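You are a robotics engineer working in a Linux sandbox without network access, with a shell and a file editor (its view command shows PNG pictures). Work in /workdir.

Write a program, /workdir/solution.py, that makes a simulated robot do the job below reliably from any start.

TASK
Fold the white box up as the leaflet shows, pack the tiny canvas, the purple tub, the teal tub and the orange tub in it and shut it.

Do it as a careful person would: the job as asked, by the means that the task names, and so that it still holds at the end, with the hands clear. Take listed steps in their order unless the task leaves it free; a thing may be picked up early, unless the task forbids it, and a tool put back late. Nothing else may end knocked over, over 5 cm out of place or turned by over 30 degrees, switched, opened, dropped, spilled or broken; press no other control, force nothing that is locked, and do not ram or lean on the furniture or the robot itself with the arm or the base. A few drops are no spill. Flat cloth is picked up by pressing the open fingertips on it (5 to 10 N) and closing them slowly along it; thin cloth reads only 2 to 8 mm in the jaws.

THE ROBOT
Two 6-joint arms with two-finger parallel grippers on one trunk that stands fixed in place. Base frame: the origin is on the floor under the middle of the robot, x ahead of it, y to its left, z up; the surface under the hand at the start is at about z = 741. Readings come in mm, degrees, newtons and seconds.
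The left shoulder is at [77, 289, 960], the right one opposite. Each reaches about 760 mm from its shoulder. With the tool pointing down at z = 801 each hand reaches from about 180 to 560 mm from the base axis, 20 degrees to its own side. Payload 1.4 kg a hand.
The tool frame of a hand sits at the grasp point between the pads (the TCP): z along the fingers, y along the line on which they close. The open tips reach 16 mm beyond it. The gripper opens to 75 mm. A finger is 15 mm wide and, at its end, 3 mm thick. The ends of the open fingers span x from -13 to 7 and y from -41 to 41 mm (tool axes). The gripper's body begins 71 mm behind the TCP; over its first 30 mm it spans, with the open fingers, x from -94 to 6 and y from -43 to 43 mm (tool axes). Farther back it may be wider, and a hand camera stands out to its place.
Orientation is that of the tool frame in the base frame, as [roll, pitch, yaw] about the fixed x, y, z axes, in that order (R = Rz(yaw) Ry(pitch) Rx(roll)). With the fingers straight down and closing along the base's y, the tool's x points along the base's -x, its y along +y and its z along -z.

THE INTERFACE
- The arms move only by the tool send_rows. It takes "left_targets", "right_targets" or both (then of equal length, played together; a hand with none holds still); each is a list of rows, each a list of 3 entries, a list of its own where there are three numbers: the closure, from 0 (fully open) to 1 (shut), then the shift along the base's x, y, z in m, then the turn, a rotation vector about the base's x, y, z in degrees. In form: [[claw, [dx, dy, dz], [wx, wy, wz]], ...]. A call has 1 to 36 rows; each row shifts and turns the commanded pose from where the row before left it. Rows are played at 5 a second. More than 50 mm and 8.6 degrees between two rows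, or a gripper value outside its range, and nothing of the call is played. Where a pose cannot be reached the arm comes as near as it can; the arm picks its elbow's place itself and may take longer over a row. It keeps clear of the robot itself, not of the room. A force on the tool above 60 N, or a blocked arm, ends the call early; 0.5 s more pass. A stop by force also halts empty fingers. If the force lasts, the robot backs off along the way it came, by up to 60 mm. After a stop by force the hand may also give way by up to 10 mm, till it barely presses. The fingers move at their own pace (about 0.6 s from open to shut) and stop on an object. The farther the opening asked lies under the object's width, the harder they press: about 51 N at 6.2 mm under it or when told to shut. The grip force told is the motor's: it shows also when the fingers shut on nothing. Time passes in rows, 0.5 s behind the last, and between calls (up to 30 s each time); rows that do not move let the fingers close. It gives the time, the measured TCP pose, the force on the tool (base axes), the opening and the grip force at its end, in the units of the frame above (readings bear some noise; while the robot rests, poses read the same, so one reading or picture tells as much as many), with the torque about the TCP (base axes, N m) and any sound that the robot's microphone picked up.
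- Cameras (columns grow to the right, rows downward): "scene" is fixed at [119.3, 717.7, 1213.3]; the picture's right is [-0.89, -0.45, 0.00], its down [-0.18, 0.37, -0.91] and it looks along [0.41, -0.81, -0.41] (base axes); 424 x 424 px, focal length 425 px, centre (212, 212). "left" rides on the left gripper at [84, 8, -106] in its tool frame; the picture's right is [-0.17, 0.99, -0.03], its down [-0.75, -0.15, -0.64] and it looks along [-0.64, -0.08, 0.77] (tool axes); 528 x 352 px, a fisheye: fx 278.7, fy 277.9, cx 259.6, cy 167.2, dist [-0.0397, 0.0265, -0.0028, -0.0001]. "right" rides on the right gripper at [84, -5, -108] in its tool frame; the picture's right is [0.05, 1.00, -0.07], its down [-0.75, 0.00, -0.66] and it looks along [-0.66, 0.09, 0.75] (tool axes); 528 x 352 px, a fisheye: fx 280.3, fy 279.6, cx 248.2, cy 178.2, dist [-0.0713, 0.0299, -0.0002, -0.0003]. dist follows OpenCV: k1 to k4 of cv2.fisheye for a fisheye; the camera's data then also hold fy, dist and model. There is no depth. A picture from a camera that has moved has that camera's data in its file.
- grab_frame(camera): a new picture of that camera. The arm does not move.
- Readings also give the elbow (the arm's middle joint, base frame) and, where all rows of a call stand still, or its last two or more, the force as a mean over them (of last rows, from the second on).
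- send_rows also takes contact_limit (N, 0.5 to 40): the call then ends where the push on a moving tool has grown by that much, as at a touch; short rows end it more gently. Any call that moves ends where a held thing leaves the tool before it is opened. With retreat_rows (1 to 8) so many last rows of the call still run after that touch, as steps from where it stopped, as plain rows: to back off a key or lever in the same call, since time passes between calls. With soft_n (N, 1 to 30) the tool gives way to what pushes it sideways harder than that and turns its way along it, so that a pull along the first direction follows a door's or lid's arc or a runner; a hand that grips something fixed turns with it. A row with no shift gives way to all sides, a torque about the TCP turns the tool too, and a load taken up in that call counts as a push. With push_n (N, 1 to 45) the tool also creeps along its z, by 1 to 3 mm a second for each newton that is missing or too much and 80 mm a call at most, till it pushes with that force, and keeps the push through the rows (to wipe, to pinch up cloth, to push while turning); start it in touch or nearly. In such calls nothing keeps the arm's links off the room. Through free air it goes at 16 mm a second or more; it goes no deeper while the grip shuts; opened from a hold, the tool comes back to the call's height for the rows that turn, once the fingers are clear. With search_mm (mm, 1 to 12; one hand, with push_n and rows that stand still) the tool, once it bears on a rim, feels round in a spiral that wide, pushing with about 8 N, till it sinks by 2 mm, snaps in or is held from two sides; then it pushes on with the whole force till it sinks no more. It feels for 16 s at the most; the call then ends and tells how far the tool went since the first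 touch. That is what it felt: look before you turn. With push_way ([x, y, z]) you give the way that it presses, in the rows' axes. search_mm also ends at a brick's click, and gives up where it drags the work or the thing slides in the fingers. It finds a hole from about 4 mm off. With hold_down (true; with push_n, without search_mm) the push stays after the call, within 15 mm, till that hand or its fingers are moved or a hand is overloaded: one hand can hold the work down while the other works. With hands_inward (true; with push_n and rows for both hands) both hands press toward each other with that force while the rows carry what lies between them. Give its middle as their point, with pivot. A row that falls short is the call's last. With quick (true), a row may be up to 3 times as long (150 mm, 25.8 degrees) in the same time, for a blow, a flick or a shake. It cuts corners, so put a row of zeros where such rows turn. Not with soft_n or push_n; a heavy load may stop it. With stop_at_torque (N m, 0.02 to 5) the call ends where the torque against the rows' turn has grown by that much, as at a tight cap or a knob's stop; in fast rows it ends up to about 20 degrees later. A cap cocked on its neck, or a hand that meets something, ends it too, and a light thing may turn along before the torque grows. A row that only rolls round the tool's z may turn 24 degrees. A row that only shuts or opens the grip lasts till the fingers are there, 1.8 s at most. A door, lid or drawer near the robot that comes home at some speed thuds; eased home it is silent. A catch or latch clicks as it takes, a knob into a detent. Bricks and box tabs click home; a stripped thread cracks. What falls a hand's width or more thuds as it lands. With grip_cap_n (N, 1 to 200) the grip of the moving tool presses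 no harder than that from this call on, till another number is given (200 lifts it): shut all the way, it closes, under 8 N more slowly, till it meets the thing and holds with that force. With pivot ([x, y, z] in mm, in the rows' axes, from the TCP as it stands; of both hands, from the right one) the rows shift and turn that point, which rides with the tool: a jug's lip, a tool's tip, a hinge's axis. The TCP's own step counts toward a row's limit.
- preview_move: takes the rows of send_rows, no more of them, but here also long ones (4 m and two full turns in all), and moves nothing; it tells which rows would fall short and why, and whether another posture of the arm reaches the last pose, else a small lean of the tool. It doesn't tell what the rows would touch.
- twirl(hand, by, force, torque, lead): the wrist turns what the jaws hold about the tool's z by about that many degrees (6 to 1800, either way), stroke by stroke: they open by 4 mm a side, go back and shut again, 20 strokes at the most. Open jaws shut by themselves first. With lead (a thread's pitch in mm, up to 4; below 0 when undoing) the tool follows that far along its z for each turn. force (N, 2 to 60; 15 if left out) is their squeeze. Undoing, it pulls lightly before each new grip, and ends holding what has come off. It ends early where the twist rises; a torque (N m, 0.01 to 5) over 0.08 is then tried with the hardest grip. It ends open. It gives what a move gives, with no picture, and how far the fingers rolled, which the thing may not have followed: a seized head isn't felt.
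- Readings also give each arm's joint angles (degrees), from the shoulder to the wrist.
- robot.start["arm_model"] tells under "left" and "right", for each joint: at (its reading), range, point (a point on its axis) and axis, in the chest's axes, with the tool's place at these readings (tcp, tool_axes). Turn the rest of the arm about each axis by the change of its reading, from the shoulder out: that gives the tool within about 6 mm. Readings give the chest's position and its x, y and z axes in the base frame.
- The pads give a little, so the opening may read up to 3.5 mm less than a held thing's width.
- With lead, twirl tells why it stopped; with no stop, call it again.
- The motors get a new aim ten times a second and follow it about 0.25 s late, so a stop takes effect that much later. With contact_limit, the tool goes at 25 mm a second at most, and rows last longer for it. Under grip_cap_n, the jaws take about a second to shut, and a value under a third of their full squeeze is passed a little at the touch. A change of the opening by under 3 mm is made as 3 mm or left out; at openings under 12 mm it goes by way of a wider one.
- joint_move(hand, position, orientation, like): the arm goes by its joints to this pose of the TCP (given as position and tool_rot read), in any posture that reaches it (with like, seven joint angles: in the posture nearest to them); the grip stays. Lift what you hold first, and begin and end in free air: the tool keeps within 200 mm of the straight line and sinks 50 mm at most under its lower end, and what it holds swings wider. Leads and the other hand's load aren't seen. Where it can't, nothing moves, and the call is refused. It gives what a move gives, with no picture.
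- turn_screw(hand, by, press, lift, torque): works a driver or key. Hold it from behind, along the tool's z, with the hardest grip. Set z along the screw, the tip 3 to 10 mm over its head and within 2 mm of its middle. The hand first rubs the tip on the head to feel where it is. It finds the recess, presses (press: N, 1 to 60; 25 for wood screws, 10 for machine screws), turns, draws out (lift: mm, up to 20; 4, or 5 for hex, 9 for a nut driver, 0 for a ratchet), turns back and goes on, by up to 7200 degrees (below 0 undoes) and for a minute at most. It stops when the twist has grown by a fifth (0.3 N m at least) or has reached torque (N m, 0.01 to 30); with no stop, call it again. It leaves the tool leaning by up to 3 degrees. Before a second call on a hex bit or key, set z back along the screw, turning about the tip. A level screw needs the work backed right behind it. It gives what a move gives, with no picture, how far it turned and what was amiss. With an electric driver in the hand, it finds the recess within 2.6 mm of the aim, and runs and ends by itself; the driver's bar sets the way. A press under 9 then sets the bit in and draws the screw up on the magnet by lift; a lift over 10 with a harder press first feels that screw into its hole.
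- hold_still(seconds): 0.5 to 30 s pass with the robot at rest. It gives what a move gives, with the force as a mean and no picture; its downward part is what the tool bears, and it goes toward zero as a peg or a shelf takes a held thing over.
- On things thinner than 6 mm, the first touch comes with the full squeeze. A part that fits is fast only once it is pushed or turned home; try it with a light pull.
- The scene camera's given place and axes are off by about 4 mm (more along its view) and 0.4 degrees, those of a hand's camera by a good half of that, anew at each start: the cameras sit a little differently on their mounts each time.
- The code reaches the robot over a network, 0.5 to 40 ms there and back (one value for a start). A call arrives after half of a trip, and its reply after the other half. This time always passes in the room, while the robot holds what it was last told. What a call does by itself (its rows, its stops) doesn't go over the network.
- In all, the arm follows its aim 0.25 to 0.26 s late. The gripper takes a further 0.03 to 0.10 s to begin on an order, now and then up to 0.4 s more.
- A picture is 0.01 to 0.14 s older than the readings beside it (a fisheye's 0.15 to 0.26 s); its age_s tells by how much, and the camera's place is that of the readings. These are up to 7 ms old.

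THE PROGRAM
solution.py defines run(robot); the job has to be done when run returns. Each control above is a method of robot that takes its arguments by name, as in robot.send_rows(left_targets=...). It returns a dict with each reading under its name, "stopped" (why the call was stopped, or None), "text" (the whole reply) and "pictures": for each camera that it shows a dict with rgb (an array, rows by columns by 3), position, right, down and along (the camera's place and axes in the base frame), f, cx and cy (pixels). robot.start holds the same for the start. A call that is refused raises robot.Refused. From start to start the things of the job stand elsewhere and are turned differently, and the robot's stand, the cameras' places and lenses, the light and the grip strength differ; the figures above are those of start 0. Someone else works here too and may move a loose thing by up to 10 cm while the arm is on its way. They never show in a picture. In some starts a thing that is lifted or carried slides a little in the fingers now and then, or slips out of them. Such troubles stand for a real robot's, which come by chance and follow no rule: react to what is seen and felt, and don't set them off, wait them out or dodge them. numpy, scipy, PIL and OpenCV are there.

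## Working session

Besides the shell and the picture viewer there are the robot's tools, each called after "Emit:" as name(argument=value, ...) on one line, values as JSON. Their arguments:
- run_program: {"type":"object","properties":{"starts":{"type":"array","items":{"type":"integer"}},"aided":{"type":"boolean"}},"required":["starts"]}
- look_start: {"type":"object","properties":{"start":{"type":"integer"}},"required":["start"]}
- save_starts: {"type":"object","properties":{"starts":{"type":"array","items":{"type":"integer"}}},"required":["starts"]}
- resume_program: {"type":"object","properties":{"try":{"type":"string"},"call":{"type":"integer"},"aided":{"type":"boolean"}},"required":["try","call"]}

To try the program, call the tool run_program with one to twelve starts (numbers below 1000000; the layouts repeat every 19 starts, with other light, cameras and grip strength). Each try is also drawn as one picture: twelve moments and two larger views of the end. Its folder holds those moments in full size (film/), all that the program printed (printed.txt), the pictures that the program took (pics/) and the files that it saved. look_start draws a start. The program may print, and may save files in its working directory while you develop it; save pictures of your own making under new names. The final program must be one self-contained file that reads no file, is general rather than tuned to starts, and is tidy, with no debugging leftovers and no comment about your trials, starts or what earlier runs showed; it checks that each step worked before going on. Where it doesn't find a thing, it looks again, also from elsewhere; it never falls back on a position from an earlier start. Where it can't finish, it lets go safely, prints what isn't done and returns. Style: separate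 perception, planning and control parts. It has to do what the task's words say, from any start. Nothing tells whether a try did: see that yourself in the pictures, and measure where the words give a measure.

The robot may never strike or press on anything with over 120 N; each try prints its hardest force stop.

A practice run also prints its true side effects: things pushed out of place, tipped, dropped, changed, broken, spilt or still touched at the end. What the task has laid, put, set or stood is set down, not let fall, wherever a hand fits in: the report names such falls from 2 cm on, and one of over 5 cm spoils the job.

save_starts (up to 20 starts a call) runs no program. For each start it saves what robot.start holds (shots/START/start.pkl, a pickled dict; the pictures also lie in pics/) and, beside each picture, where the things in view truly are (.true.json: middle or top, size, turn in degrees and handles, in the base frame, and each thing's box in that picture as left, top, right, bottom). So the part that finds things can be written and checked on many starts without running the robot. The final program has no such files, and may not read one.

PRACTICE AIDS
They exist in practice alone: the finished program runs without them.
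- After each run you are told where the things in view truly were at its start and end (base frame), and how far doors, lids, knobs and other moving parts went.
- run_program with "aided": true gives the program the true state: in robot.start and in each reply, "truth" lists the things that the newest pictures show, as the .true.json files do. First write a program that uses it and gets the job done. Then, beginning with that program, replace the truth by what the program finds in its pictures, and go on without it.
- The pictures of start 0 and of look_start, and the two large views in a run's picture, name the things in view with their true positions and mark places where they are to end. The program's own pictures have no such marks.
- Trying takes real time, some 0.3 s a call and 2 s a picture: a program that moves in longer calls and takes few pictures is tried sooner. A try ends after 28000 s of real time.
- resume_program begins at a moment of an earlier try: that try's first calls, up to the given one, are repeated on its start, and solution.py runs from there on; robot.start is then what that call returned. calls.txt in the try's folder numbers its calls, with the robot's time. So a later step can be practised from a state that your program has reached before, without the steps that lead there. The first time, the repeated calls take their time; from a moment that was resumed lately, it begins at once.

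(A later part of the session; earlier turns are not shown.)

Emit:
run_program(starts=[38,39,40,41,42,43,44,45,46,47])

```text
start 38: the program ran to its end; ended at 1076 s after 666 calls; force stops 0; side effects: none; picture: runs/078_start38/film.png
truly, at the start (base frame, mm): white box middle [419.0, 14.0, 742.0], turned -178.0 degrees; tiny canvas middle [610.0, 36.0, 750.0], turned 74.0 degrees; white box inside top [419.0, 13.0, 743.0], turned -178.0 degrees; purple tub middle [638.0, -117.0, 756.0], turned -65.0 degrees; teal tub middle [730.0, 181.0, 756.0], turned -159.0 degrees; orange tub middle [679.0, -1.0, 756.0], turned 34.0 degrees; white box right lid wing middle [322.0, -200.0, 742.0], turned to 0.0 degrees (shut 90.0, open 0.0); white box lid middle [424.0, -194.0, 742.0], turned to 0.0 degrees (shut 90.0, open 0.0); white box right back ear middle [310.0, -94.0, 742.0], turned to 0.0 degrees (shut 90.0, open 0.0); white box back wall middle [422.0, -92.0, 742.0], turned to -0.0 degrees (shut 90.0, open 0.0); white box lid flap middle [427.0, -291.0, 742.0], turned to 0.0 degrees (shut 90.0, open 0.0); white box left lid wing middle [527.0, -194.0, 742.0], turned to 0.0 degrees (shut 90.0, open 0.0); white box right front ear middle [304.0, 117.0, 742.0], turned to -0.0 degrees (shut 90.0, open 0.0); white box right side middle [307.0, 11.0, 742.0], turned to -0.0 degrees (shut 90.0, open 0.0); white box left back ear middle [533.0, -88.0, 742.0], turned to 0.0 degrees (shut 90.0, open 0.0); white box wall top middle [415.0, 148.0, 742.0], turned to -0.0 degrees (shut 90.0, open 0.0)
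truly, at the end (base frame, mm): white box wall top middle [361.0, 149.0, 794.0], turned to 83.3 degrees (shut 90.0, open 0.0); white box back wall middle [361.0, -9.0, 768.0], turned to 87.7 degrees (shut 90.0, open 0.0); white box front wall middle [361.0, 152.0, 768.0], turned to 89.5 degrees (shut 90.0, open 0.0); white box inner wall middle [361.0, 147.0, 769.0], turned to 95.9 degrees (shut 90.0, open 0.0); white box lid flap middle [361.0, 143.0, 771.0], turned to 87.1 degrees (shut 90.0, open 0.0); white box lid middle [361.0, 66.0, 793.0], turned to 92.8 degrees (shut 90.0, open 0.0); white box right side middle [275.0, 72.0, 768.0], turned to 89.8 degrees (shut 90.0, open 0.0); white box left side middle [447.0, 71.0, 768.0], turned to 89.4 degrees (shut 90.0, open 0.0)
truly, parts that move: white box right lid wing turns from 90 (shut) to 0 (open) degrees: 0 at the start, 0 to 158.6 on the way, 88.1 at the end; white box lid turns from 90 (shut) to 0 (open) degrees: 0 at the start, -51 to 92.8 on the way, 92.8 at the end; white box right back ear turns from 90 (shut) to 0 (open) degrees: 0 at the start, -25.5 to 164.9 on the way, 89.5 at the end; white box back wall turns from 90 (shut) to 0 (open) degrees: -0 at the start, -3.5 to 90.5 on the way, 87.7 at the end; white box lid flap turns from 90 (shut) to 0 (open) degrees: 0 at the start, 0 to 118.8 on the way, 87.1 at the end; white box left lid wing turns from 90 (shut) to 0 (open) degrees: 0 at the start, 0 to 157.1 on the way, 88.6 at the end; white box right front ear turns from 90 (shut) to 0 (open) degrees: -0 at the start, -25.1 to 158 on the way, 89.6 at the end; white box right side turns from 90 (shut) to 0 (open) degrees: -0 at the start, -0 to 151.3 on the way, 89.8 at the end
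The box is folded, packed and shut.

start 39: the program ran to its end; ended at 1181 s after 732 calls; force stops 0; side effects: none; picture: runs/078_start39/film.png
truly, at the start (base frame, mm): white box middle [263.0, 86.0, 751.0], turned -176.0 degrees; tiny canvas middle [532.0, -3.0, 758.0], turned -102.0 degrees; white box inside top [263.0, 84.0, 752.0], turned -176.0 degrees; purple tub middle [451.0, 254.0, 764.0], turned -33.0 degrees; teal tub middle [555.0, -86.0, 764.0], turned -154.0 degrees; orange tub middle [428.0, 118.0, 764.0], turned 31.0 degrees; white box left front ear middle [366.0, 200.0, 751.0], turned to -0.0 degrees (shut 90.0, open 0.0); white box wall top middle [253.0, 219.0, 751.0], turned to -0.0 degrees (shut 90.0, open 0.0); white box front wall middle [255.0, 191.0, 751.0], turned to -0.0 degrees (shut 90.0, open 0.0); white box inner wall middle [250.0, 247.0, 751.0], turned to -0.0 degrees (shut 90.0, open 0.0); white box lid middle [279.0, -122.0, 751.0], turned to 0.0 degrees (shut 90.0, open 0.0); white box back wall middle [271.0, -20.0, 751.0], turned to -0.0 degrees (shut 90.0, open 0.0); white box left side middle [375.0, 94.0, 751.0], turned to -0.0 degrees (shut 90.0, open 0.0); white box right lid wing middle [176.0, -133.0, 751.0], turned to 0.0 degrees (shut 90.0, open 0.0); white box right back ear middle [159.0, -28.0, 751.0], turned to 0.0 degrees (shut 90.0, open 0.0); white box left lid wing middle [382.0, -117.0, 751.0], turned to 0.0 degrees (shut 90.0, open 0.0)
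truly, at the end (base frame, mm): white box wall top middle [359.0, 157.0, 803.0], turned to 84.9 degrees (shut 90.0, open 0.0); white box back wall middle [362.0, -1.0, 777.0], turned to 87.8 degrees (shut 90.0, open 0.0); white box front wall middle [359.0, 160.0, 777.0], turned to 89.5 degrees (shut 90.0, open 0.0); white box inner wall middle [359.0, 154.0, 778.0], turned to 94.4 degrees (shut 90.0, open 0.0); white box lid middle [361.0, 74.0, 800.0], turned to 94.4 degrees (shut 90.0, open 0.0); white box right side middle [274.0, 78.0, 777.0], turned to 89.8 degrees (shut 90.0, open 0.0); white box left side middle [447.0, 82.0, 777.0], turned to 89.6 degrees (shut 90.0, open 0.0); leaflet middle [700.0, 72.0, 883.0], turned -78.0 degrees
truly, parts that move: white box left front ear turns from 90 (shut) to 0 (open) degrees: -0 at the start, -33.8 to 151.6 on the way, 89.6 at the end; white box wall top turns from 90 (shut) to 0 (open) degrees: -0 at the start, -0 to 89.7 on the way, 84.9 at the end; white box front wall turns from 90 (shut) to 0 (open) degrees: -0 at the start, -0.1 to 90.5 on the way, 89.5 at the end; white box inner wall turns from 90 (shut) to 0 (open) degrees: -0 at the start, -0.2 to 133.6 on the way, 94.4 at the end; white box lid turns from 90 (shut) to 0 (open) degrees: 0 at the start, -51.4 to 94.4 on the way, 94.4 at the end; white box back wall turns from 90 (shut) to 0 (open) degrees: -0 at the start, -1 to 90.6 on the way, 87.8 at the end; white box left side turns from 90 (shut) to 0 (open) degrees: -0 at the start, -0 to 155.4 on the way, 89.6 at the end; white box right lid wing turns from 90 (shut) to 0 (open) degrees: 0 at the start, 0 to 161.7 on the way, 89.4 at the end
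The box is folded, packed and shut.

start 40: the program ran to its end; ended at 1287 s after 723 calls; force stops 2, the hardest at 79 N; side effects: none; picture: runs/078_start40/film.png
truly, at the start (base frame, mm): white box middle [409.0, 265.0, 750.0], turned -171.0 degrees; tiny canvas middle [602.0, -67.0, 758.0], turned -103.0 degrees; white box inside top [409.0, 264.0, 751.0], turned -171.0 degrees; purple tub middle [611.0, 159.0, 765.0], turned -58.0 degrees; teal tub middle [610.0, 218.0, 765.0], turned -6.0 degrees; orange tub middle [647.0, 41.0, 765.0], turned 143.0 degrees; white box right side middle [298.0, 248.0, 750.0], turned to -0.0 degrees (shut 90.0, open 0.0); white box right front ear middle [282.0, 354.0, 750.0], turned to -0.0 degrees (shut 90.0, open 0.0); white box front wall middle [393.0, 370.0, 750.0], turned to -0.0 degrees (shut 90.0, open 0.0); white box wall top middle [388.0, 398.0, 750.0], turned to -0.0 degrees (shut 90.0, open 0.0); white box inner wall middle [384.0, 425.0, 750.0], turned to -0.0 degrees (shut 90.0, open 0.0); white box right back ear middle [314.0, 144.0, 750.0], turned to 0.0 degrees (shut 90.0, open 0.0); white box back wall middle [424.0, 160.0, 750.0], turned to -0.0 degrees (shut 90.0, open 0.0); white box left side middle [519.0, 282.0, 750.0], turned to -0.0 degrees (shut 90.0, open 0.0); white box left front ear middle [503.0, 387.0, 750.0], turned to -0.0 degrees (shut 90.0, open 0.0); white box left back ear middle [535.0, 178.0, 750.0], turned to 0.0 degrees (shut 90.0, open 0.0)
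truly, at the end (base frame, mm): white box middle [376.0, 168.0, 750.0], turned -180.0 degrees; tiny canvas middle [406.0, 140.0, 760.0], turned -167.0 degrees; white box inside top [376.0, 167.0, 751.0], turned -180.0 degrees; purple tub middle [407.0, 201.0, 767.0], turned -73.0 degrees; teal tub middle [344.0, 202.0, 767.0], turned -63.0 degrees; orange tub middle [333.0, 141.0, 767.0], turned 132.0 degrees; white box right side middle [289.0, 168.0, 777.0], turned to 89.0 degrees (shut 90.0, open 0.0); white box wall top middle [375.0, 246.0, 803.0], turned to 84.6 degrees (shut 90.0, open 0.0); white box right lid wing middle [293.0, 86.0, 867.0], turned to 90.5 degrees (shut 90.0, open 0.0); white box front wall middle [375.0, 248.0, 777.0], turned to 89.5 degrees (shut 90.0, open 0.0); white box lid flap middle [376.0, 96.0, 947.0], turned to 66.8 degrees (shut 90.0, open 0.0); white box lid middle [376.0, 65.0, 866.0], turned to 47.0 degrees (shut 90.0, open 0.0); white box right back ear middle [317.0, 90.0, 777.0], turned to 88.7 degrees (shut 90.0, open 0.0); white box left lid wing middle [457.0, 86.0, 867.0], turned to 93.3 degrees (shut 90.0, open 0.0); white box back wall middle [376.0, 72.0, 771.0], turned to 50.3 degrees (shut 90.0, open 0.0); white box left side middle [462.0, 168.0, 777.0], turned to 89.2 degrees (shut 90.0, open 0.0)
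truly, parts that move: white box right side turns from 90 (shut) to 0 (open) degrees: -0 at the start, -0 to 153.5 on the way, 89 at the end; white box right front ear turns from 90 (shut) to 0 (open) degrees: -0 at the start, -30.4 to 157.8 on the way, 89.6 at the end; white box front wall turns from 90 (shut) to 0 (open) degrees: -0 at the start, -3 to 90.5 on the way, 89.5 at the end; white box wall top turns from 90 (shut) to 0 (open) degrees: -0 at the start, -0 to 88.2 on the way, 84.6 at the end; white box inner wall turns from 90 (shut) to 0 (open) degrees: -0 at the start, -0.1 to 128.2 on the way, 94.5 at the end; white box right back ear turns from 90 (shut) to 0 (open) degrees: 0 at the start, -31.1 to 164.5 on the way, 88.7 at the end; white box back wall turns from 90 (shut) to 0 (open) degrees: -0 at the start, -1.1 to 90.6 on the way, 50.3 at the end; white box left side turns from 90 (shut) to 0 (open) degrees: -0 at the start, -0 to 154.9 on the way, 89.2 at the end
fold lid flaps: a move ended early: stopped in row 20 (right hand): the force on the tool passed its limit at 79 N (the readings are from after the stop); the commanded pose is now the measured one
fold lid flaps: a move ended early: stopped in row 2 (right hand): the force on the tool passed its limit at 60 N (the readings are from after the stop); the commanded pose is now the measured one
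shut: the box is not where it was
shut: there is no free way for the left hand
shut: there is no free way for the left hand
shut: there is no free way for the left hand
Not done: shut

start 41: the program ran to its end; ended at 506 s after 284 calls; force stops 0; side effects: none; picture: runs/078_start41/film.png
truly, at the start (base frame, mm): white box middle [322.0, -57.0, 735.0], turned -162.0 degrees; tiny canvas middle [544.0, -168.0, 742.0], turned 15.0 degrees; white box inside top [322.0, -58.0, 736.0], turned -162.0 degrees; purple tub middle [587.0, 81.0, 750.0], turned -107.0 degrees; teal tub middle [559.0, 154.0, 750.0], turned 160.0 degrees; orange tub middle [515.0, -113.0, 750.0], turned 165.0 degrees; white box inner wall middle [272.0, 98.0, 735.0], turned to -0.0 degrees (shut 90.0, open 0.0); white box wall top middle [281.0, 71.0, 735.0], turned to -0.0 degrees (shut 90.0, open 0.0); white box front wall middle [290.0, 44.0, 735.0], turned to -0.0 degrees (shut 90.0, open 0.0); white box left front ear middle [396.0, 79.0, 735.0], turned to -0.0 degrees (shut 90.0, open 0.0); white box right front ear middle [183.0, 11.0, 735.0], turned to -0.0 degrees (shut 90.0, open 0.0); white box left side middle [429.0, -22.0, 735.0], turned to -0.0 degrees (shut 90.0, open 0.0); white box right side middle [215.0, -91.0, 735.0], turned to -0.0 degrees (shut 90.0, open 0.0); white box right lid wing middle [288.0, -289.0, 735.0], turned to 0.0 degrees (shut 90.0, open 0.0); white box back wall middle [354.0, -157.0, 735.0], turned to -0.0 degrees (shut 90.0, open 0.0); white box lid flap middle [415.0, -348.0, 735.0], turned to 0.0 degrees (shut 90.0, open 0.0)
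truly, at the end (base frame, mm): white box middle [317.0, -56.0, 735.0], turned -162.0 degrees; tiny canvas middle [534.0, -403.0, 742.0], turned -13.0 degrees; white box inside top [318.0, -57.0, 736.0], turned -162.0 degrees; purple tub middle [587.0, 81.0, 750.0], turned -107.0 degrees; orange tub middle [554.0, -303.0, 750.0], turned -23.0 degrees; white box left side middle [424.0, -21.0, 735.0], turned to 0.1 degrees (shut 90.0, open 0.0); white box left front ear middle [390.0, 80.0, 735.0], turned to 0.1 degrees (shut 90.0, open 0.0); white box left back ear middle [457.0, -120.0, 735.0], turned to 0.0 degrees (shut 90.0, open 0.0); white box front wall middle [284.0, 44.0, 735.0], turned to 0.0 degrees (shut 90.0, open 0.0); white box back wall middle [351.0, -156.0, 735.0], turned to 0.0 degrees (shut 90.0, open 0.0); white box wall top middle [275.0, 71.0, 735.0], turned to -0.0 degrees (shut 90.0, open 0.0); white box lid middle [383.0, -253.0, 735.0], turned to -0.0 degrees (shut 90.0, open 0.0); white box lid flap middle [414.0, -346.0, 735.0], turned to 0.0 degrees (shut 90.0, open 0.0); white box inner wall middle [266.0, 97.0, 735.0], turned to -0.0 degrees (shut 90.0, open 0.0); white box left lid wing middle [482.0, -224.0, 735.0], turned to 0.0 degrees (shut 90.0, open 0.0); white box right lid wing middle [287.0, -289.0, 735.0], turned to -0.0 degrees (shut 90.0, open 0.0)
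truly, parts that move: white box inner wall turns from 90 (shut) to 0 (open) degrees: -0 at the start, -0 to -0 on the way, -0 at the end; white box wall top turns from 90 (shut) to 0 (open) degrees: -0 at the start, -0 to -0 on the way, -0 at the end; white box front wall turns from 90 (shut) to 0 (open) degrees: -0 at the start, -0 to -0 on the way, 0 at the end; white box left front ear turns from 90 (shut) to 0 (open) degrees: -0 at the start, -0 to 0.1 on the way, 0.1 at the end; white box right front ear turns from 90 (shut) to 0 (open) degrees: -0 at the start, -0 to -0 on the way, 0 at the end; white box left side turns from 90 (shut) to 0 (open) degrees: -0 at the start, -0 to 1.3 on the way, 0.1 at the end; white box right side turns from 90 (shut) to 0 (open) degrees: -0 at the start, -0 to -0 on the way, 0 at the end; white box right lid wing turns from 90 (shut) to 0 (open) degrees: 0 at the start, 0 to 0 on the way, -0 at the end
fold first side: the edge of the far side could not be caught
fold first side: the edge of the far side could not be caught
fold first side: the edge of the far side could not be caught
fold first side: the edge of the far side could not be caught
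Not done: fold first side, draw box, calibrate, fold sides, fold back ears, fold front ears, fold front, fold lid flaps, raise back, pack, shut

start 42: the program ran to its end; ended at 745 s after 430 calls; force stops 0; side effects: none; picture: runs/078_start42/film.png
truly, at the start (base frame, mm): white box middle [393.0, 187.0, 742.0], turned -146.0 degrees; tiny canvas middle [573.0, -70.0, 751.0], turned -168.0 degrees; white box inside top [393.0, 186.0, 743.0], turned -146.0 degrees; purple tub middle [584.0, 173.0, 756.0], turned -88.0 degrees; teal tub middle [567.0, -187.0, 755.0], turned 27.0 degrees; orange tub middle [576.0, 95.0, 757.0], turned 100.0 degrees; white box front wall middle [333.0, 274.0, 742.0], turned to -0.0 degrees (shut 90.0, open 0.0); white box wall top middle [317.0, 298.0, 742.0], turned to -0.0 degrees (shut 90.0, open 0.0); white box inner wall middle [301.0, 321.0, 742.0], turned to -0.0 degrees (shut 90.0, open 0.0); white box left front ear middle [425.0, 338.0, 742.0], turned to 0.0 degrees (shut 90.0, open 0.0); white box left side middle [485.0, 250.0, 742.0], turned to -0.0 degrees (shut 90.0, open 0.0); white box right front ear middle [240.0, 212.0, 742.0], turned to -0.0 degrees (shut 90.0, open 0.0); white box right side middle [300.0, 124.0, 742.0], turned to -0.0 degrees (shut 90.0, open 0.0); white box back wall middle [452.0, 100.0, 742.0], turned to -0.0 degrees (shut 90.0, open 0.0); white box left back ear middle [544.0, 163.0, 742.0], turned to -0.0 degrees (shut 90.0, open 0.0); white box right lid wing middle [427.0, -46.0, 742.0], turned to 0.0 degrees (shut 90.0, open 0.0)
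truly, at the end (base frame, mm): white box middle [311.0, 64.0, 742.0], turned -177.0 degrees; tiny canvas middle [548.0, -335.0, 749.0], turned 175.0 degrees; white box inside top [311.0, 63.0, 743.0], turned -177.0 degrees; purple tub middle [592.0, 220.0, 755.0], turned -83.0 degrees; teal tub middle [578.0, -240.0, 755.0], turned 22.0 degrees; orange tub middle [450.0, -384.0, 755.0], turned 49.0 degrees; white box lid middle [322.0, -144.0, 742.0], turned to 0.0 degrees (shut 90.0, open 0.0); white box lid flap middle [327.0, -241.0, 742.0], turned to 0.5 degrees (shut 90.0, open 0.0); white box right front ear middle [195.0, 164.0, 747.0], turned to -0.6 degrees (shut 90.0, open 0.0); white box right side middle [200.0, 58.0, 748.0], turned to 13.7 degrees (shut 90.0, open 0.0); white box right lid wing middle [220.0, -153.0, 742.0], turned to 0.6 degrees (shut 90.0, open 0.0); white box front wall middle [306.0, 169.0, 742.0], turned to 0.0 degrees (shut 90.0, open 0.0); white box left lid wing middle [425.0, -142.0, 742.0], turned to 0.4 degrees (shut 90.0, open 0.0); white box wall top middle [304.0, 198.0, 742.0], turned to -0.0 degrees (shut 90.0, open 0.0); white box back wall middle [317.0, -42.0, 742.0], turned to -0.0 degrees (shut 90.0, open 0.0); white box inner wall middle [303.0, 226.0, 742.0], turned to -0.0 degrees (shut 90.0, open 0.0)
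truly, parts that move: white box front wall turns from 90 (shut) to 0 (open) degrees: -0 at the start, -0 to 0.3 on the way, 0 at the end; white box wall top turns from 90 (shut) to 0 (open) degrees: -0 at the start, -0 to -0 on the way, -0 at the end; white box inner wall turns from 90 (shut) to 0 (open) degrees: -0 at the start, -0 to -0 on the way, -0 at the end; white box left front ear turns from 90 (shut) to 0 (open) degrees: 0 at the start, -77.3 to 0.1 on the way, -39.4 at the end; white box left side turns from 90 (shut) to 0 (open) degrees: -0 at the start, -0 to 166.1 on the way, 96 at the end; white box right front ear turns from 90 (shut) to 0 (open) degrees: -0 at the start, -12.4 to 0.3 on the way, -0.6 at the end; white box right side turns from 90 (shut) to 0 (open) degrees: -0 at the start, -0.5 to 142.2 on the way, 13.7 at the end; white box back wall turns from 90 (shut) to 0 (open) degrees: -0 at the start, -0.3 to 0.1 on the way, -0 at the end
fold sides: the near side does not stay upright
fold sides: the box has slid away under the hand
fold sides: there is no free way for the left hand
fold sides: there is no free way for the left hand
Not done: fold sides, fold back ears, fold front ears, fold front, fold lid flaps, raise back, pack, shut

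start 43: the program ran to its end; ended at 1270 s after 782 calls; force stops 0; side effects: none; picture: runs/078_start43/film.png
truly, at the start (base frame, mm): white box middle [395.0, 99.0, 734.0], turned -165.0 degrees; tiny canvas middle [591.0, -111.0, 743.0], turned -126.0 degrees; white box inside top [395.0, 97.0, 735.0], turned -165.0 degrees; purple tub middle [626.0, 175.0, 749.0], turned 56.0 degrees; teal tub middle [604.0, 59.0, 749.0], turned 13.0 degrees; orange tub middle [513.0, 269.0, 749.0], turned -127.0 degrees; white box wall top middle [360.0, 228.0, 734.0], turned to -0.0 degrees (shut 90.0, open 0.0); white box inner wall middle [353.0, 255.0, 734.0], turned to -0.0 degrees (shut 90.0, open 0.0); white box front wall middle [368.0, 201.0, 734.0], turned to -0.0 degrees (shut 90.0, open 0.0); white box right lid wing middle [350.0, -132.0, 734.0], turned to 0.0 degrees (shut 90.0, open 0.0); white box right back ear middle [314.0, -32.0, 734.0], turned to 0.0 degrees (shut 90.0, open 0.0); white box right front ear middle [259.0, 173.0, 734.0], turned to -0.0 degrees (shut 90.0, open 0.0); white box lid middle [448.0, -102.0, 734.0], turned to -0.0 degrees (shut 90.0, open 0.0); white box back wall middle [422.0, -3.0, 734.0], turned to -0.0 degrees (shut 90.0, open 0.0); white box left front ear middle [475.0, 230.0, 734.0], turned to -0.0 degrees (shut 90.0, open 0.0); white box right side middle [286.0, 70.0, 734.0], turned to -0.0 degrees (shut 90.0, open 0.0)
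truly, at the end (base frame, mm): white box wall top middle [388.0, 149.0, 786.0], turned to 82.7 degrees (shut 90.0, open 0.0); white box front wall middle [388.0, 152.0, 760.0], turned to 89.5 degrees (shut 90.0, open 0.0); white box back wall middle [385.0, -9.0, 760.0], turned to 87.8 degrees (shut 90.0, open 0.0); white box inner wall middle [388.0, 147.0, 761.0], turned to 96.4 degrees (shut 90.0, open 0.0); white box lid middle [387.0, 66.0, 784.0], turned to 93.3 degrees (shut 90.0, open 0.0); white box right lid wing middle [304.0, 71.0, 764.0], turned to 88.0 degrees (shut 90.0, open 0.0); white box right side middle [301.0, 73.0, 760.0], turned to 89.4 degrees (shut 90.0, open 0.0); white box left side middle [473.0, 70.0, 760.0], turned to 89.4 degrees (shut 90.0, open 0.0); leaflet middle [801.0, -84.0, 865.0], turned -87.0 degrees
truly, parts that move: white box wall top turns from 90 (shut) to 0 (open) degrees: -0 at the start, -0.5 to 88.5 on the way, 82.7 at the end; white box inner wall turns from 90 (shut) to 0 (open) degrees: -0 at the start, -0 to 133.2 on the way, 96.4 at the end; white box front wall turns from 90 (shut) to 0 (open) degrees: -0 at the start, -0.1 to 90.5 on the way, 89.5 at the end; white box right lid wing turns from 90 (shut) to 0 (open) degrees: 0 at the start, 0 to 152.9 on the way, 88 at the end; white box right back ear turns from 90 (shut) to 0 (open) degrees: 0 at the start, -28.5 to 164.9 on the way, 89.6 at the end; white box right front ear turns from 90 (shut) to 0 (open) degrees: -0 at the start, -27.9 to 158.3 on the way, 89.6 at the end; white box lid turns from 90 (shut) to 0 (open) degrees: -0 at the start, -52.3 to 93.3 on the way, 93.3 at the end; white box back wall turns from 90 (shut) to 0 (open) degrees: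 -0 at the start, -4 to 90.6 on the way, 87.8 at the end
fold first side: the edge of the far side could not be caught
fold lid flaps: the edge of the near wing could not be caught
The box is folded, packed and shut.

start 44: the program ran to its end; ended at 1072 s after 639 calls; force stops 0; side effects: none; picture: runs/078_start44/film.png
truly, at the start (base frame, mm): white box middle [365.0, -76.0, 747.0], turned 172.0 degrees; tiny canvas middle [556.0, -198.0, 754.0], turned -31.0 degrees; white box inside top [365.0, -77.0, 748.0], turned 172.0 degrees; purple tub middle [516.0, 184.0, 761.0], turned -143.0 degrees; teal tub middle [606.0, 21.0, 761.0], turned -43.0 degrees; orange tub middle [535.0, -259.0, 761.0], turned -116.0 degrees; white box lid flap middle [324.0, -379.0, 747.0], turned to 0.0 degrees (shut 90.0, open 0.0); white box right lid wing middle [235.0, -272.0, 747.0], turned to 0.0 degrees (shut 90.0, open 0.0); white box lid middle [337.0, -282.0, 747.0], turned to 0.0 degrees (shut 90.0, open 0.0); white box left lid wing middle [439.0, -299.0, 747.0], turned to 0.0 degrees (shut 90.0, open 0.0); white box right back ear middle [240.0, -165.0, 747.0], turned to 0.0 degrees (shut 90.0, open 0.0); square post middle [374.0, -785.0, 756.0], turned 68.0 degrees; white box back wall middle [351.0, -181.0, 747.0], turned to -0.0 degrees (shut 90.0, open 0.0); square post middle [282.0, -840.0, 756.0], turned 68.0 degrees; white box inner wall middle [386.0, 85.0, 747.0], turned to -0.0 degrees (shut 90.0, open 0.0); white box left back ear middle [462.0, -195.0, 747.0], turned to 0.0 degrees (shut 90.0, open 0.0)
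truly, at the end (base frame, mm): white box wall top middle [373.0, 145.0, 799.0], turned to 85.0 degrees (shut 90.0, open 0.0); white box back wall middle [371.0, -12.0, 773.0], turned to 89.9 degrees (shut 90.0, open 0.0); white box front wall middle [373.0, 148.0, 773.0], turned to 89.5 degrees (shut 90.0, open 0.0); white box inner wall middle [373.0, 143.0, 774.0], turned to 94.2 degrees (shut 90.0, open 0.0); white box lid middle [372.0, 64.0, 796.0], turned to 92.2 degrees (shut 90.0, open 0.0); white box right side middle [286.0, 69.0, 773.0], turned to 90.0 degrees (shut 90.0, open 0.0); white box left side middle [458.0, 67.0, 773.0], turned to 89.3 degrees (shut 90.0, open 0.0); leaflet middle [781.0, -110.0, 878.0], turned -92.0 degrees
truly, parts that move: white box lid flap turns from 90 (shut) to 0 (open) degrees: 0 at the start, 0 to 113.6 on the way, 88 at the end; white box right lid wing turns from 90 (shut) to 0 (open) degrees: 0 at the start, 0 to 162.8 on the way, 91.1 at the end; white box lid turns from 90 (shut) to 0 (open) degrees: 0 at the start, -51.3 to 92.2 on the way, 92.2 at the end; white box left lid wing turns from 90 (shut) to 0 (open) degrees: 0 at the start, 0 to 155.3 on the way, 88 at the end; white box right back ear turns from 90 (shut) to 0 (open) degrees: 0 at the start, -27.5 to 164.5 on the way, 90.6 at the end; white box back wall turns from 90 (shut) to 0 (open) degrees: -0 at the start, -1.5 to 90.5 on the way, 89.9 at the end; white box inner wall turns from 90 (shut) to 0 (open) degrees: -0 at the start, -0.2 to 129.5 on the way, 94.2 at the end; white box left back ear turns from 90 (shut) to 0 (open) degrees: 0 at the start, -27.6 to 151.5 on the way, 90 at the end
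The box is folded, packed and shut.

start 45: the program ran to its end; ended at 299 s after 165 calls; force stops 1, the hardest at 60 N; side effects: none; picture: runs/078_start45/film.png
truly, at the start (base frame, mm): white box middle [257.0, -149.0, 743.0], turned 143.0 degrees; tiny canvas middle [497.0, -185.0, 751.0], turned 129.0 degrees; white box inside top [257.0, -150.0, 744.0], turned 143.0 degrees; purple tub middle [473.0, 0.0, 756.0], turned -131.0 degrees; teal tub middle [590.0, 111.0, 756.0], turned -110.0 degrees; orange tub middle [528.0, 29.0, 756.0], turned -56.0 degrees; white box left side middle [347.0, -217.0, 743.0], turned to -0.0 degrees (shut 90.0, open 0.0); white box front wall middle [321.0, -65.0, 743.0], turned to -0.0 degrees (shut 90.0, open 0.0); white box back wall middle [194.0, -234.0, 743.0], turned to -0.0 degrees (shut 90.0, open 0.0); white box left front ear middle [411.0, -132.0, 743.0], turned to -0.0 degrees (shut 90.0, open 0.0); white box wall top middle [338.0, -42.0, 743.0], turned to -0.0 degrees (shut 90.0, open 0.0); white box left back ear middle [283.0, -300.0, 743.0], turned to 0.0 degrees (shut 90.0, open 0.0); white box right side middle [168.0, -82.0, 743.0], turned to -0.0 degrees (shut 90.0, open 0.0); white box inner wall middle [355.0, -20.0, 743.0], turned to -0.0 degrees (shut 90.0, open 0.0); white box right front ear middle [233.0, 3.0, 743.0], turned to -0.0 degrees (shut 90.0, open 0.0); white box lid middle [132.0, -315.0, 743.0], turned to -0.0 degrees (shut 90.0, open 0.0)
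truly, at the end (base frame, mm): white box middle [257.0, -149.0, 743.0], turned 143.0 degrees; tiny canvas middle [497.0, -185.0, 751.0], turned 129.0 degrees; purple tub middle [473.0, 0.0, 756.0], turned -131.0 degrees; teal tub middle [590.0, 111.0, 756.0], turned -110.0 degrees; orange tub middle [528.0, 29.0, 756.0], turned -56.0 degrees; leaflet middle [715.0, -215.0, 874.0], turned -99.0 degrees; white box left front ear middle [411.0, -132.0, 743.0], turned to -0.0 degrees (shut 90.0, open 0.0); white box left side middle [347.0, -217.0, 743.0], turned to -0.0 degrees (shut 90.0, open 0.0); white box left back ear middle [283.0, -300.0, 743.0], turned to 0.0 degrees (shut 90.0, open 0.0); white box front wall middle [321.0, -65.0, 743.0], turned to -0.0 degrees (shut 90.0, open 0.0); white box wall top middle [338.0, -42.0, 743.0], turned to -0.0 degrees (shut 90.0, open 0.0); white box inner wall middle [355.0, -20.0, 743.0], turned to -0.0 degrees (shut 90.0, open 0.0); white box right front ear middle [233.0, 3.0, 743.0], turned to -0.0 degrees (shut 90.0, open 0.0); white box left lid wing middle [212.0, -380.0, 743.0], turned to 0.0 degrees (shut 90.0, open 0.0)
truly, parts that move: white box left side turns from 90 (shut) to 0 (open) degrees: -0 at the start, -0 to -0 on the way, -0 at the end; white box front wall turns from 90 (shut) to 0 (open) degrees: -0 at the start, -0 to -0 on the way, -0 at the end; white box back wall turns from 90 (shut) to 0 (open) degrees: -0 at the start, -0 to -0 on the way, -0 at the end; white box left front ear turns from 90 (shut) to 0 (open) degrees: -0 at the start, -0 to -0 on the way, -0 at the end; white box wall top turns from 90 (shut) to 0 (open) degrees: -0 at the start, -0 to -0 on the way, -0 at the end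; white box left back ear turns from 90 (shut) to 0 (open) degrees: 0 at the start, 0 to 0 on the way, 0 at the end; white box right side turns from 90 (shut) to 0 (open) degrees: -0 at the start, -0 to -0 on the way, -0 at the end; white box inner wall turns from 90 (shut) to 0 (open) degrees: -0 at the start, -0 to -0 on the way, -0 at the end
look round: the blank is not seen clearly
look round: the blank is not seen clearly
look round: the blank is not seen clearly
look round: the blank is not seen clearly
Not done: look round, make room, fold first side, draw box, calibrate, fold sides, fold back ears, fold front ears, fold front, fold lid flaps, raise back, pack, shut

start 46: the program ran to its end; ended at 1079 s after 663 calls; force stops 0; side effects: none; picture: runs/078_start46/film.png
truly, at the start (base frame, mm): white box middle [306.0, 62.0, 751.0], turned 168.0 degrees; tiny canvas middle [421.0, -264.0, 759.0], turned 92.0 degrees; white box inside top [306.0, 61.0, 752.0], turned 168.0 degrees; purple tub middle [499.0, 192.0, 766.0], turned -124.0 degrees; teal tub middle [501.0, -29.0, 766.0], turned 29.0 degrees; orange tub middle [496.0, 48.0, 766.0], turned 53.0 degrees; white box back wall middle [284.0, -41.0, 751.0], turned to -0.0 degrees (shut 90.0, open 0.0); white box lid middle [263.0, -141.0, 751.0], turned to 0.0 degrees (shut 90.0, open 0.0); white box left back ear middle [393.0, -64.0, 751.0], turned to 0.0 degrees (shut 90.0, open 0.0); white box left lid wing middle [363.0, -166.0, 751.0], turned to 0.0 degrees (shut 90.0, open 0.0); white box right lid wing middle [161.0, -123.0, 751.0], turned to 0.0 degrees (shut 90.0, open 0.0); white box lid flap middle [242.0, -237.0, 751.0], turned to 0.0 degrees (shut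 90.0, open 0.0); white box front wall middle [328.0, 166.0, 751.0], turned to -0.0 degrees (shut 90.0, open 0.0); white box right back ear middle [175.0, -17.0, 751.0], turned to 0.0 degrees (shut 90.0, open 0.0); white box left side middle [416.0, 39.0, 751.0], turned to -0.0 degrees (shut 90.0, open 0.0); white box wall top middle [334.0, 193.0, 751.0], turned to -0.0 degrees (shut 90.0, open 0.0)
truly, at the end (base frame, mm): white box wall top middle [389.0, 159.0, 803.0], turned to 83.9 degrees (shut 90.0, open 0.0); white box front wall middle [389.0, 161.0, 777.0], turned to 89.5 degrees (shut 90.0, open 0.0); white box inner wall middle [389.0, 156.0, 778.0], turned to 95.3 degrees (shut 90.0, open 0.0); white box back wall middle [384.0, 1.0, 777.0], turned to 87.7 degrees (shut 90.0, open 0.0); white box lid middle [386.0, 76.0, 801.0], turned to 93.3 degrees (shut 90.0, open 0.0); white box right side middle [300.0, 84.0, 777.0], turned to 89.5 degrees (shut 90.0, open 0.0); white box left side middle [473.0, 79.0, 777.0], turned to 89.5 degrees (shut 90.0, open 0.0); leaflet middle [688.0, -167.0, 882.0], turned -92.0 degrees
truly, parts that move: white box back wall turns from 90 (shut) to 0 (open) degrees: -0 at the start, -1.1 to 90.5 on the way, 87.7 at the end; white box lid turns from 90 (shut) to 0 (open) degrees: 0 at the start, -50.2 to 93.5 on the way, 93.3 at the end; white box left back ear turns from 90 (shut) to 0 (open) degrees: 0 at the start, -35.3 to 148.3 on the way, 89.5 at the end; white box left lid wing turns from 90 (shut) to 0 (open) degrees: 0 at the start, 0 to 162.3 on the way, 92 at the end; white box right lid wing turns from 90 (shut) to 0 (open) degrees: 0 at the start, 0 to 164.8 on the way, 90.6 at the end; white box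 lid flap turns from 90 (shut) to 0 (open) degrees: 0 at the start, 0 to 124.3 on the way, 86.6 at the end; white box front wall turns from 90 (shut) to 0 (open) degrees: -0 at the start, -2.8 to 90.5 on the way, 89.5 at the end; white box right back ear turns from 90 (shut) to 0 (open) degrees: 0 at the start, -37.4 to 163 on the way, 89.5 at the end
The box is folded, packed and shut.

start 47: the program ran to its end; ended at 1082 s after 661 calls; force stops 0; side effects: none; picture: runs/078_start47/film.png
truly, at the start (base frame, mm): white box middle [419.0, 12.0, 746.0], turned 170.0 degrees; tiny canvas middle [665.0, -50.0, 753.0], turned -134.0 degrees; white box inside top [419.0, 11.0, 747.0], turned 170.0 degrees; purple tub middle [759.0, 263.0, 759.0], turned 113.0 degrees; teal tub middle [639.0, 116.0, 759.0], turned -141.0 degrees; orange tub middle [629.0, 188.0, 759.0], turned 175.0 degrees; white box right back ear middle [291.0, -72.0, 746.0], turned to 0.0 degrees (shut 90.0, open 0.0); white box right front ear middle [328.0, 136.0, 746.0], turned to -0.0 degrees (shut 90.0, open 0.0); white box right lid wing middle [282.0, -179.0, 746.0], turned to 0.0 degrees (shut 90.0, open 0.0); white box right side middle [309.0, 31.0, 746.0], turned to -0.0 degrees (shut 90.0, open 0.0); white box inner wall middle [447.0, 172.0, 746.0], turned to -0.0 degrees (shut 90.0, open 0.0); white box wall top middle [443.0, 144.0, 746.0], turned to -0.0 degrees (shut 90.0, open 0.0); white box back wall middle [401.0, -92.0, 746.0], turned to -0.0 degrees (shut 90.0, open 0.0); white box front wall middle [438.0, 116.0, 746.0], turned to -0.0 degrees (shut 90.0, open 0.0); white box lid middle [384.0, -193.0, 746.0], turned to -0.0 degrees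 (shut 90.0, open 0.0); white box lid flap middle [367.0, -289.0, 746.0], turned to 0.0 degrees (shut 90.0, open 0.0)
truly, at the end (base frame, mm): white box wall top middle [386.0, 160.0, 798.0], turned to 84.2 degrees (shut 90.0, open 0.0); white box back wall middle [385.0, 1.0, 772.0], turned to 87.7 degrees (shut 90.0, open 0.0); white box front wall middle [386.0, 162.0, 772.0], turned to 89.5 degrees (shut 90.0, open 0.0); white box lid flap middle [386.0, 153.0, 778.0], turned to 88.1 degrees (shut 90.0, open 0.0); white box lid middle [385.0, 76.0, 799.0], turned to 91.6 degrees (shut 90.0, open 0.0); white box right lid wing middle [303.0, 81.0, 778.0], turned to 90.0 degrees (shut 90.0, open 0.0); white box right side middle [299.0, 83.0, 772.0], turned to 89.5 degrees (shut 90.0, open 0.0); white box left side middle [472.0, 81.0, 772.0], turned to 89.5 degrees (shut 90.0, open 0.0)
truly, parts that move: white box right back ear turns from 90 (shut) to 0 (open) degrees: 0 at the start, -23.6 to 163.8 on the way, 89.5 at the end; white box right front ear turns from 90 (shut) to 0 (open) degrees: -0 at the start, -23.4 to 158 on the way, 89.6 at the end; white box right lid wing turns from 90 (shut) to 0 (open) degrees: 0 at the start, 0 to 159.6 on the way, 90 at the end; white box right side turns from 90 (shut) to 0 (open) degrees: -0 at the start, -0 to 152.3 on the way, 89.5 at the end; white box inner wall turns from 90 (shut) to 0 (open) degrees: -0 at the start, -0.1 to 131.7 on the way, 95 at the end; white box wall top turns from 90 (shut) to 0 (open) degrees: -0 at the start, -0 to 88.4 on the way, 84.2 at the end; white box back wall turns from 90 (shut) to 0 (open) degrees: -0 at the start, -2.2 to 90.5 on the way, 87.7 at the end; white box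 front wall turns from 90 (shut) to 0 (open) degrees: -0 at the start, -0.3 to 90.5 on the way, 89.5 at the end
The box is folded, packed and shut.
```

```bash
cd /workdir/dev && cp ../solution.py ../v/solution_078.py && ./mk y.py <(echo "TRUTH=False")
```

```text
(no output)
```

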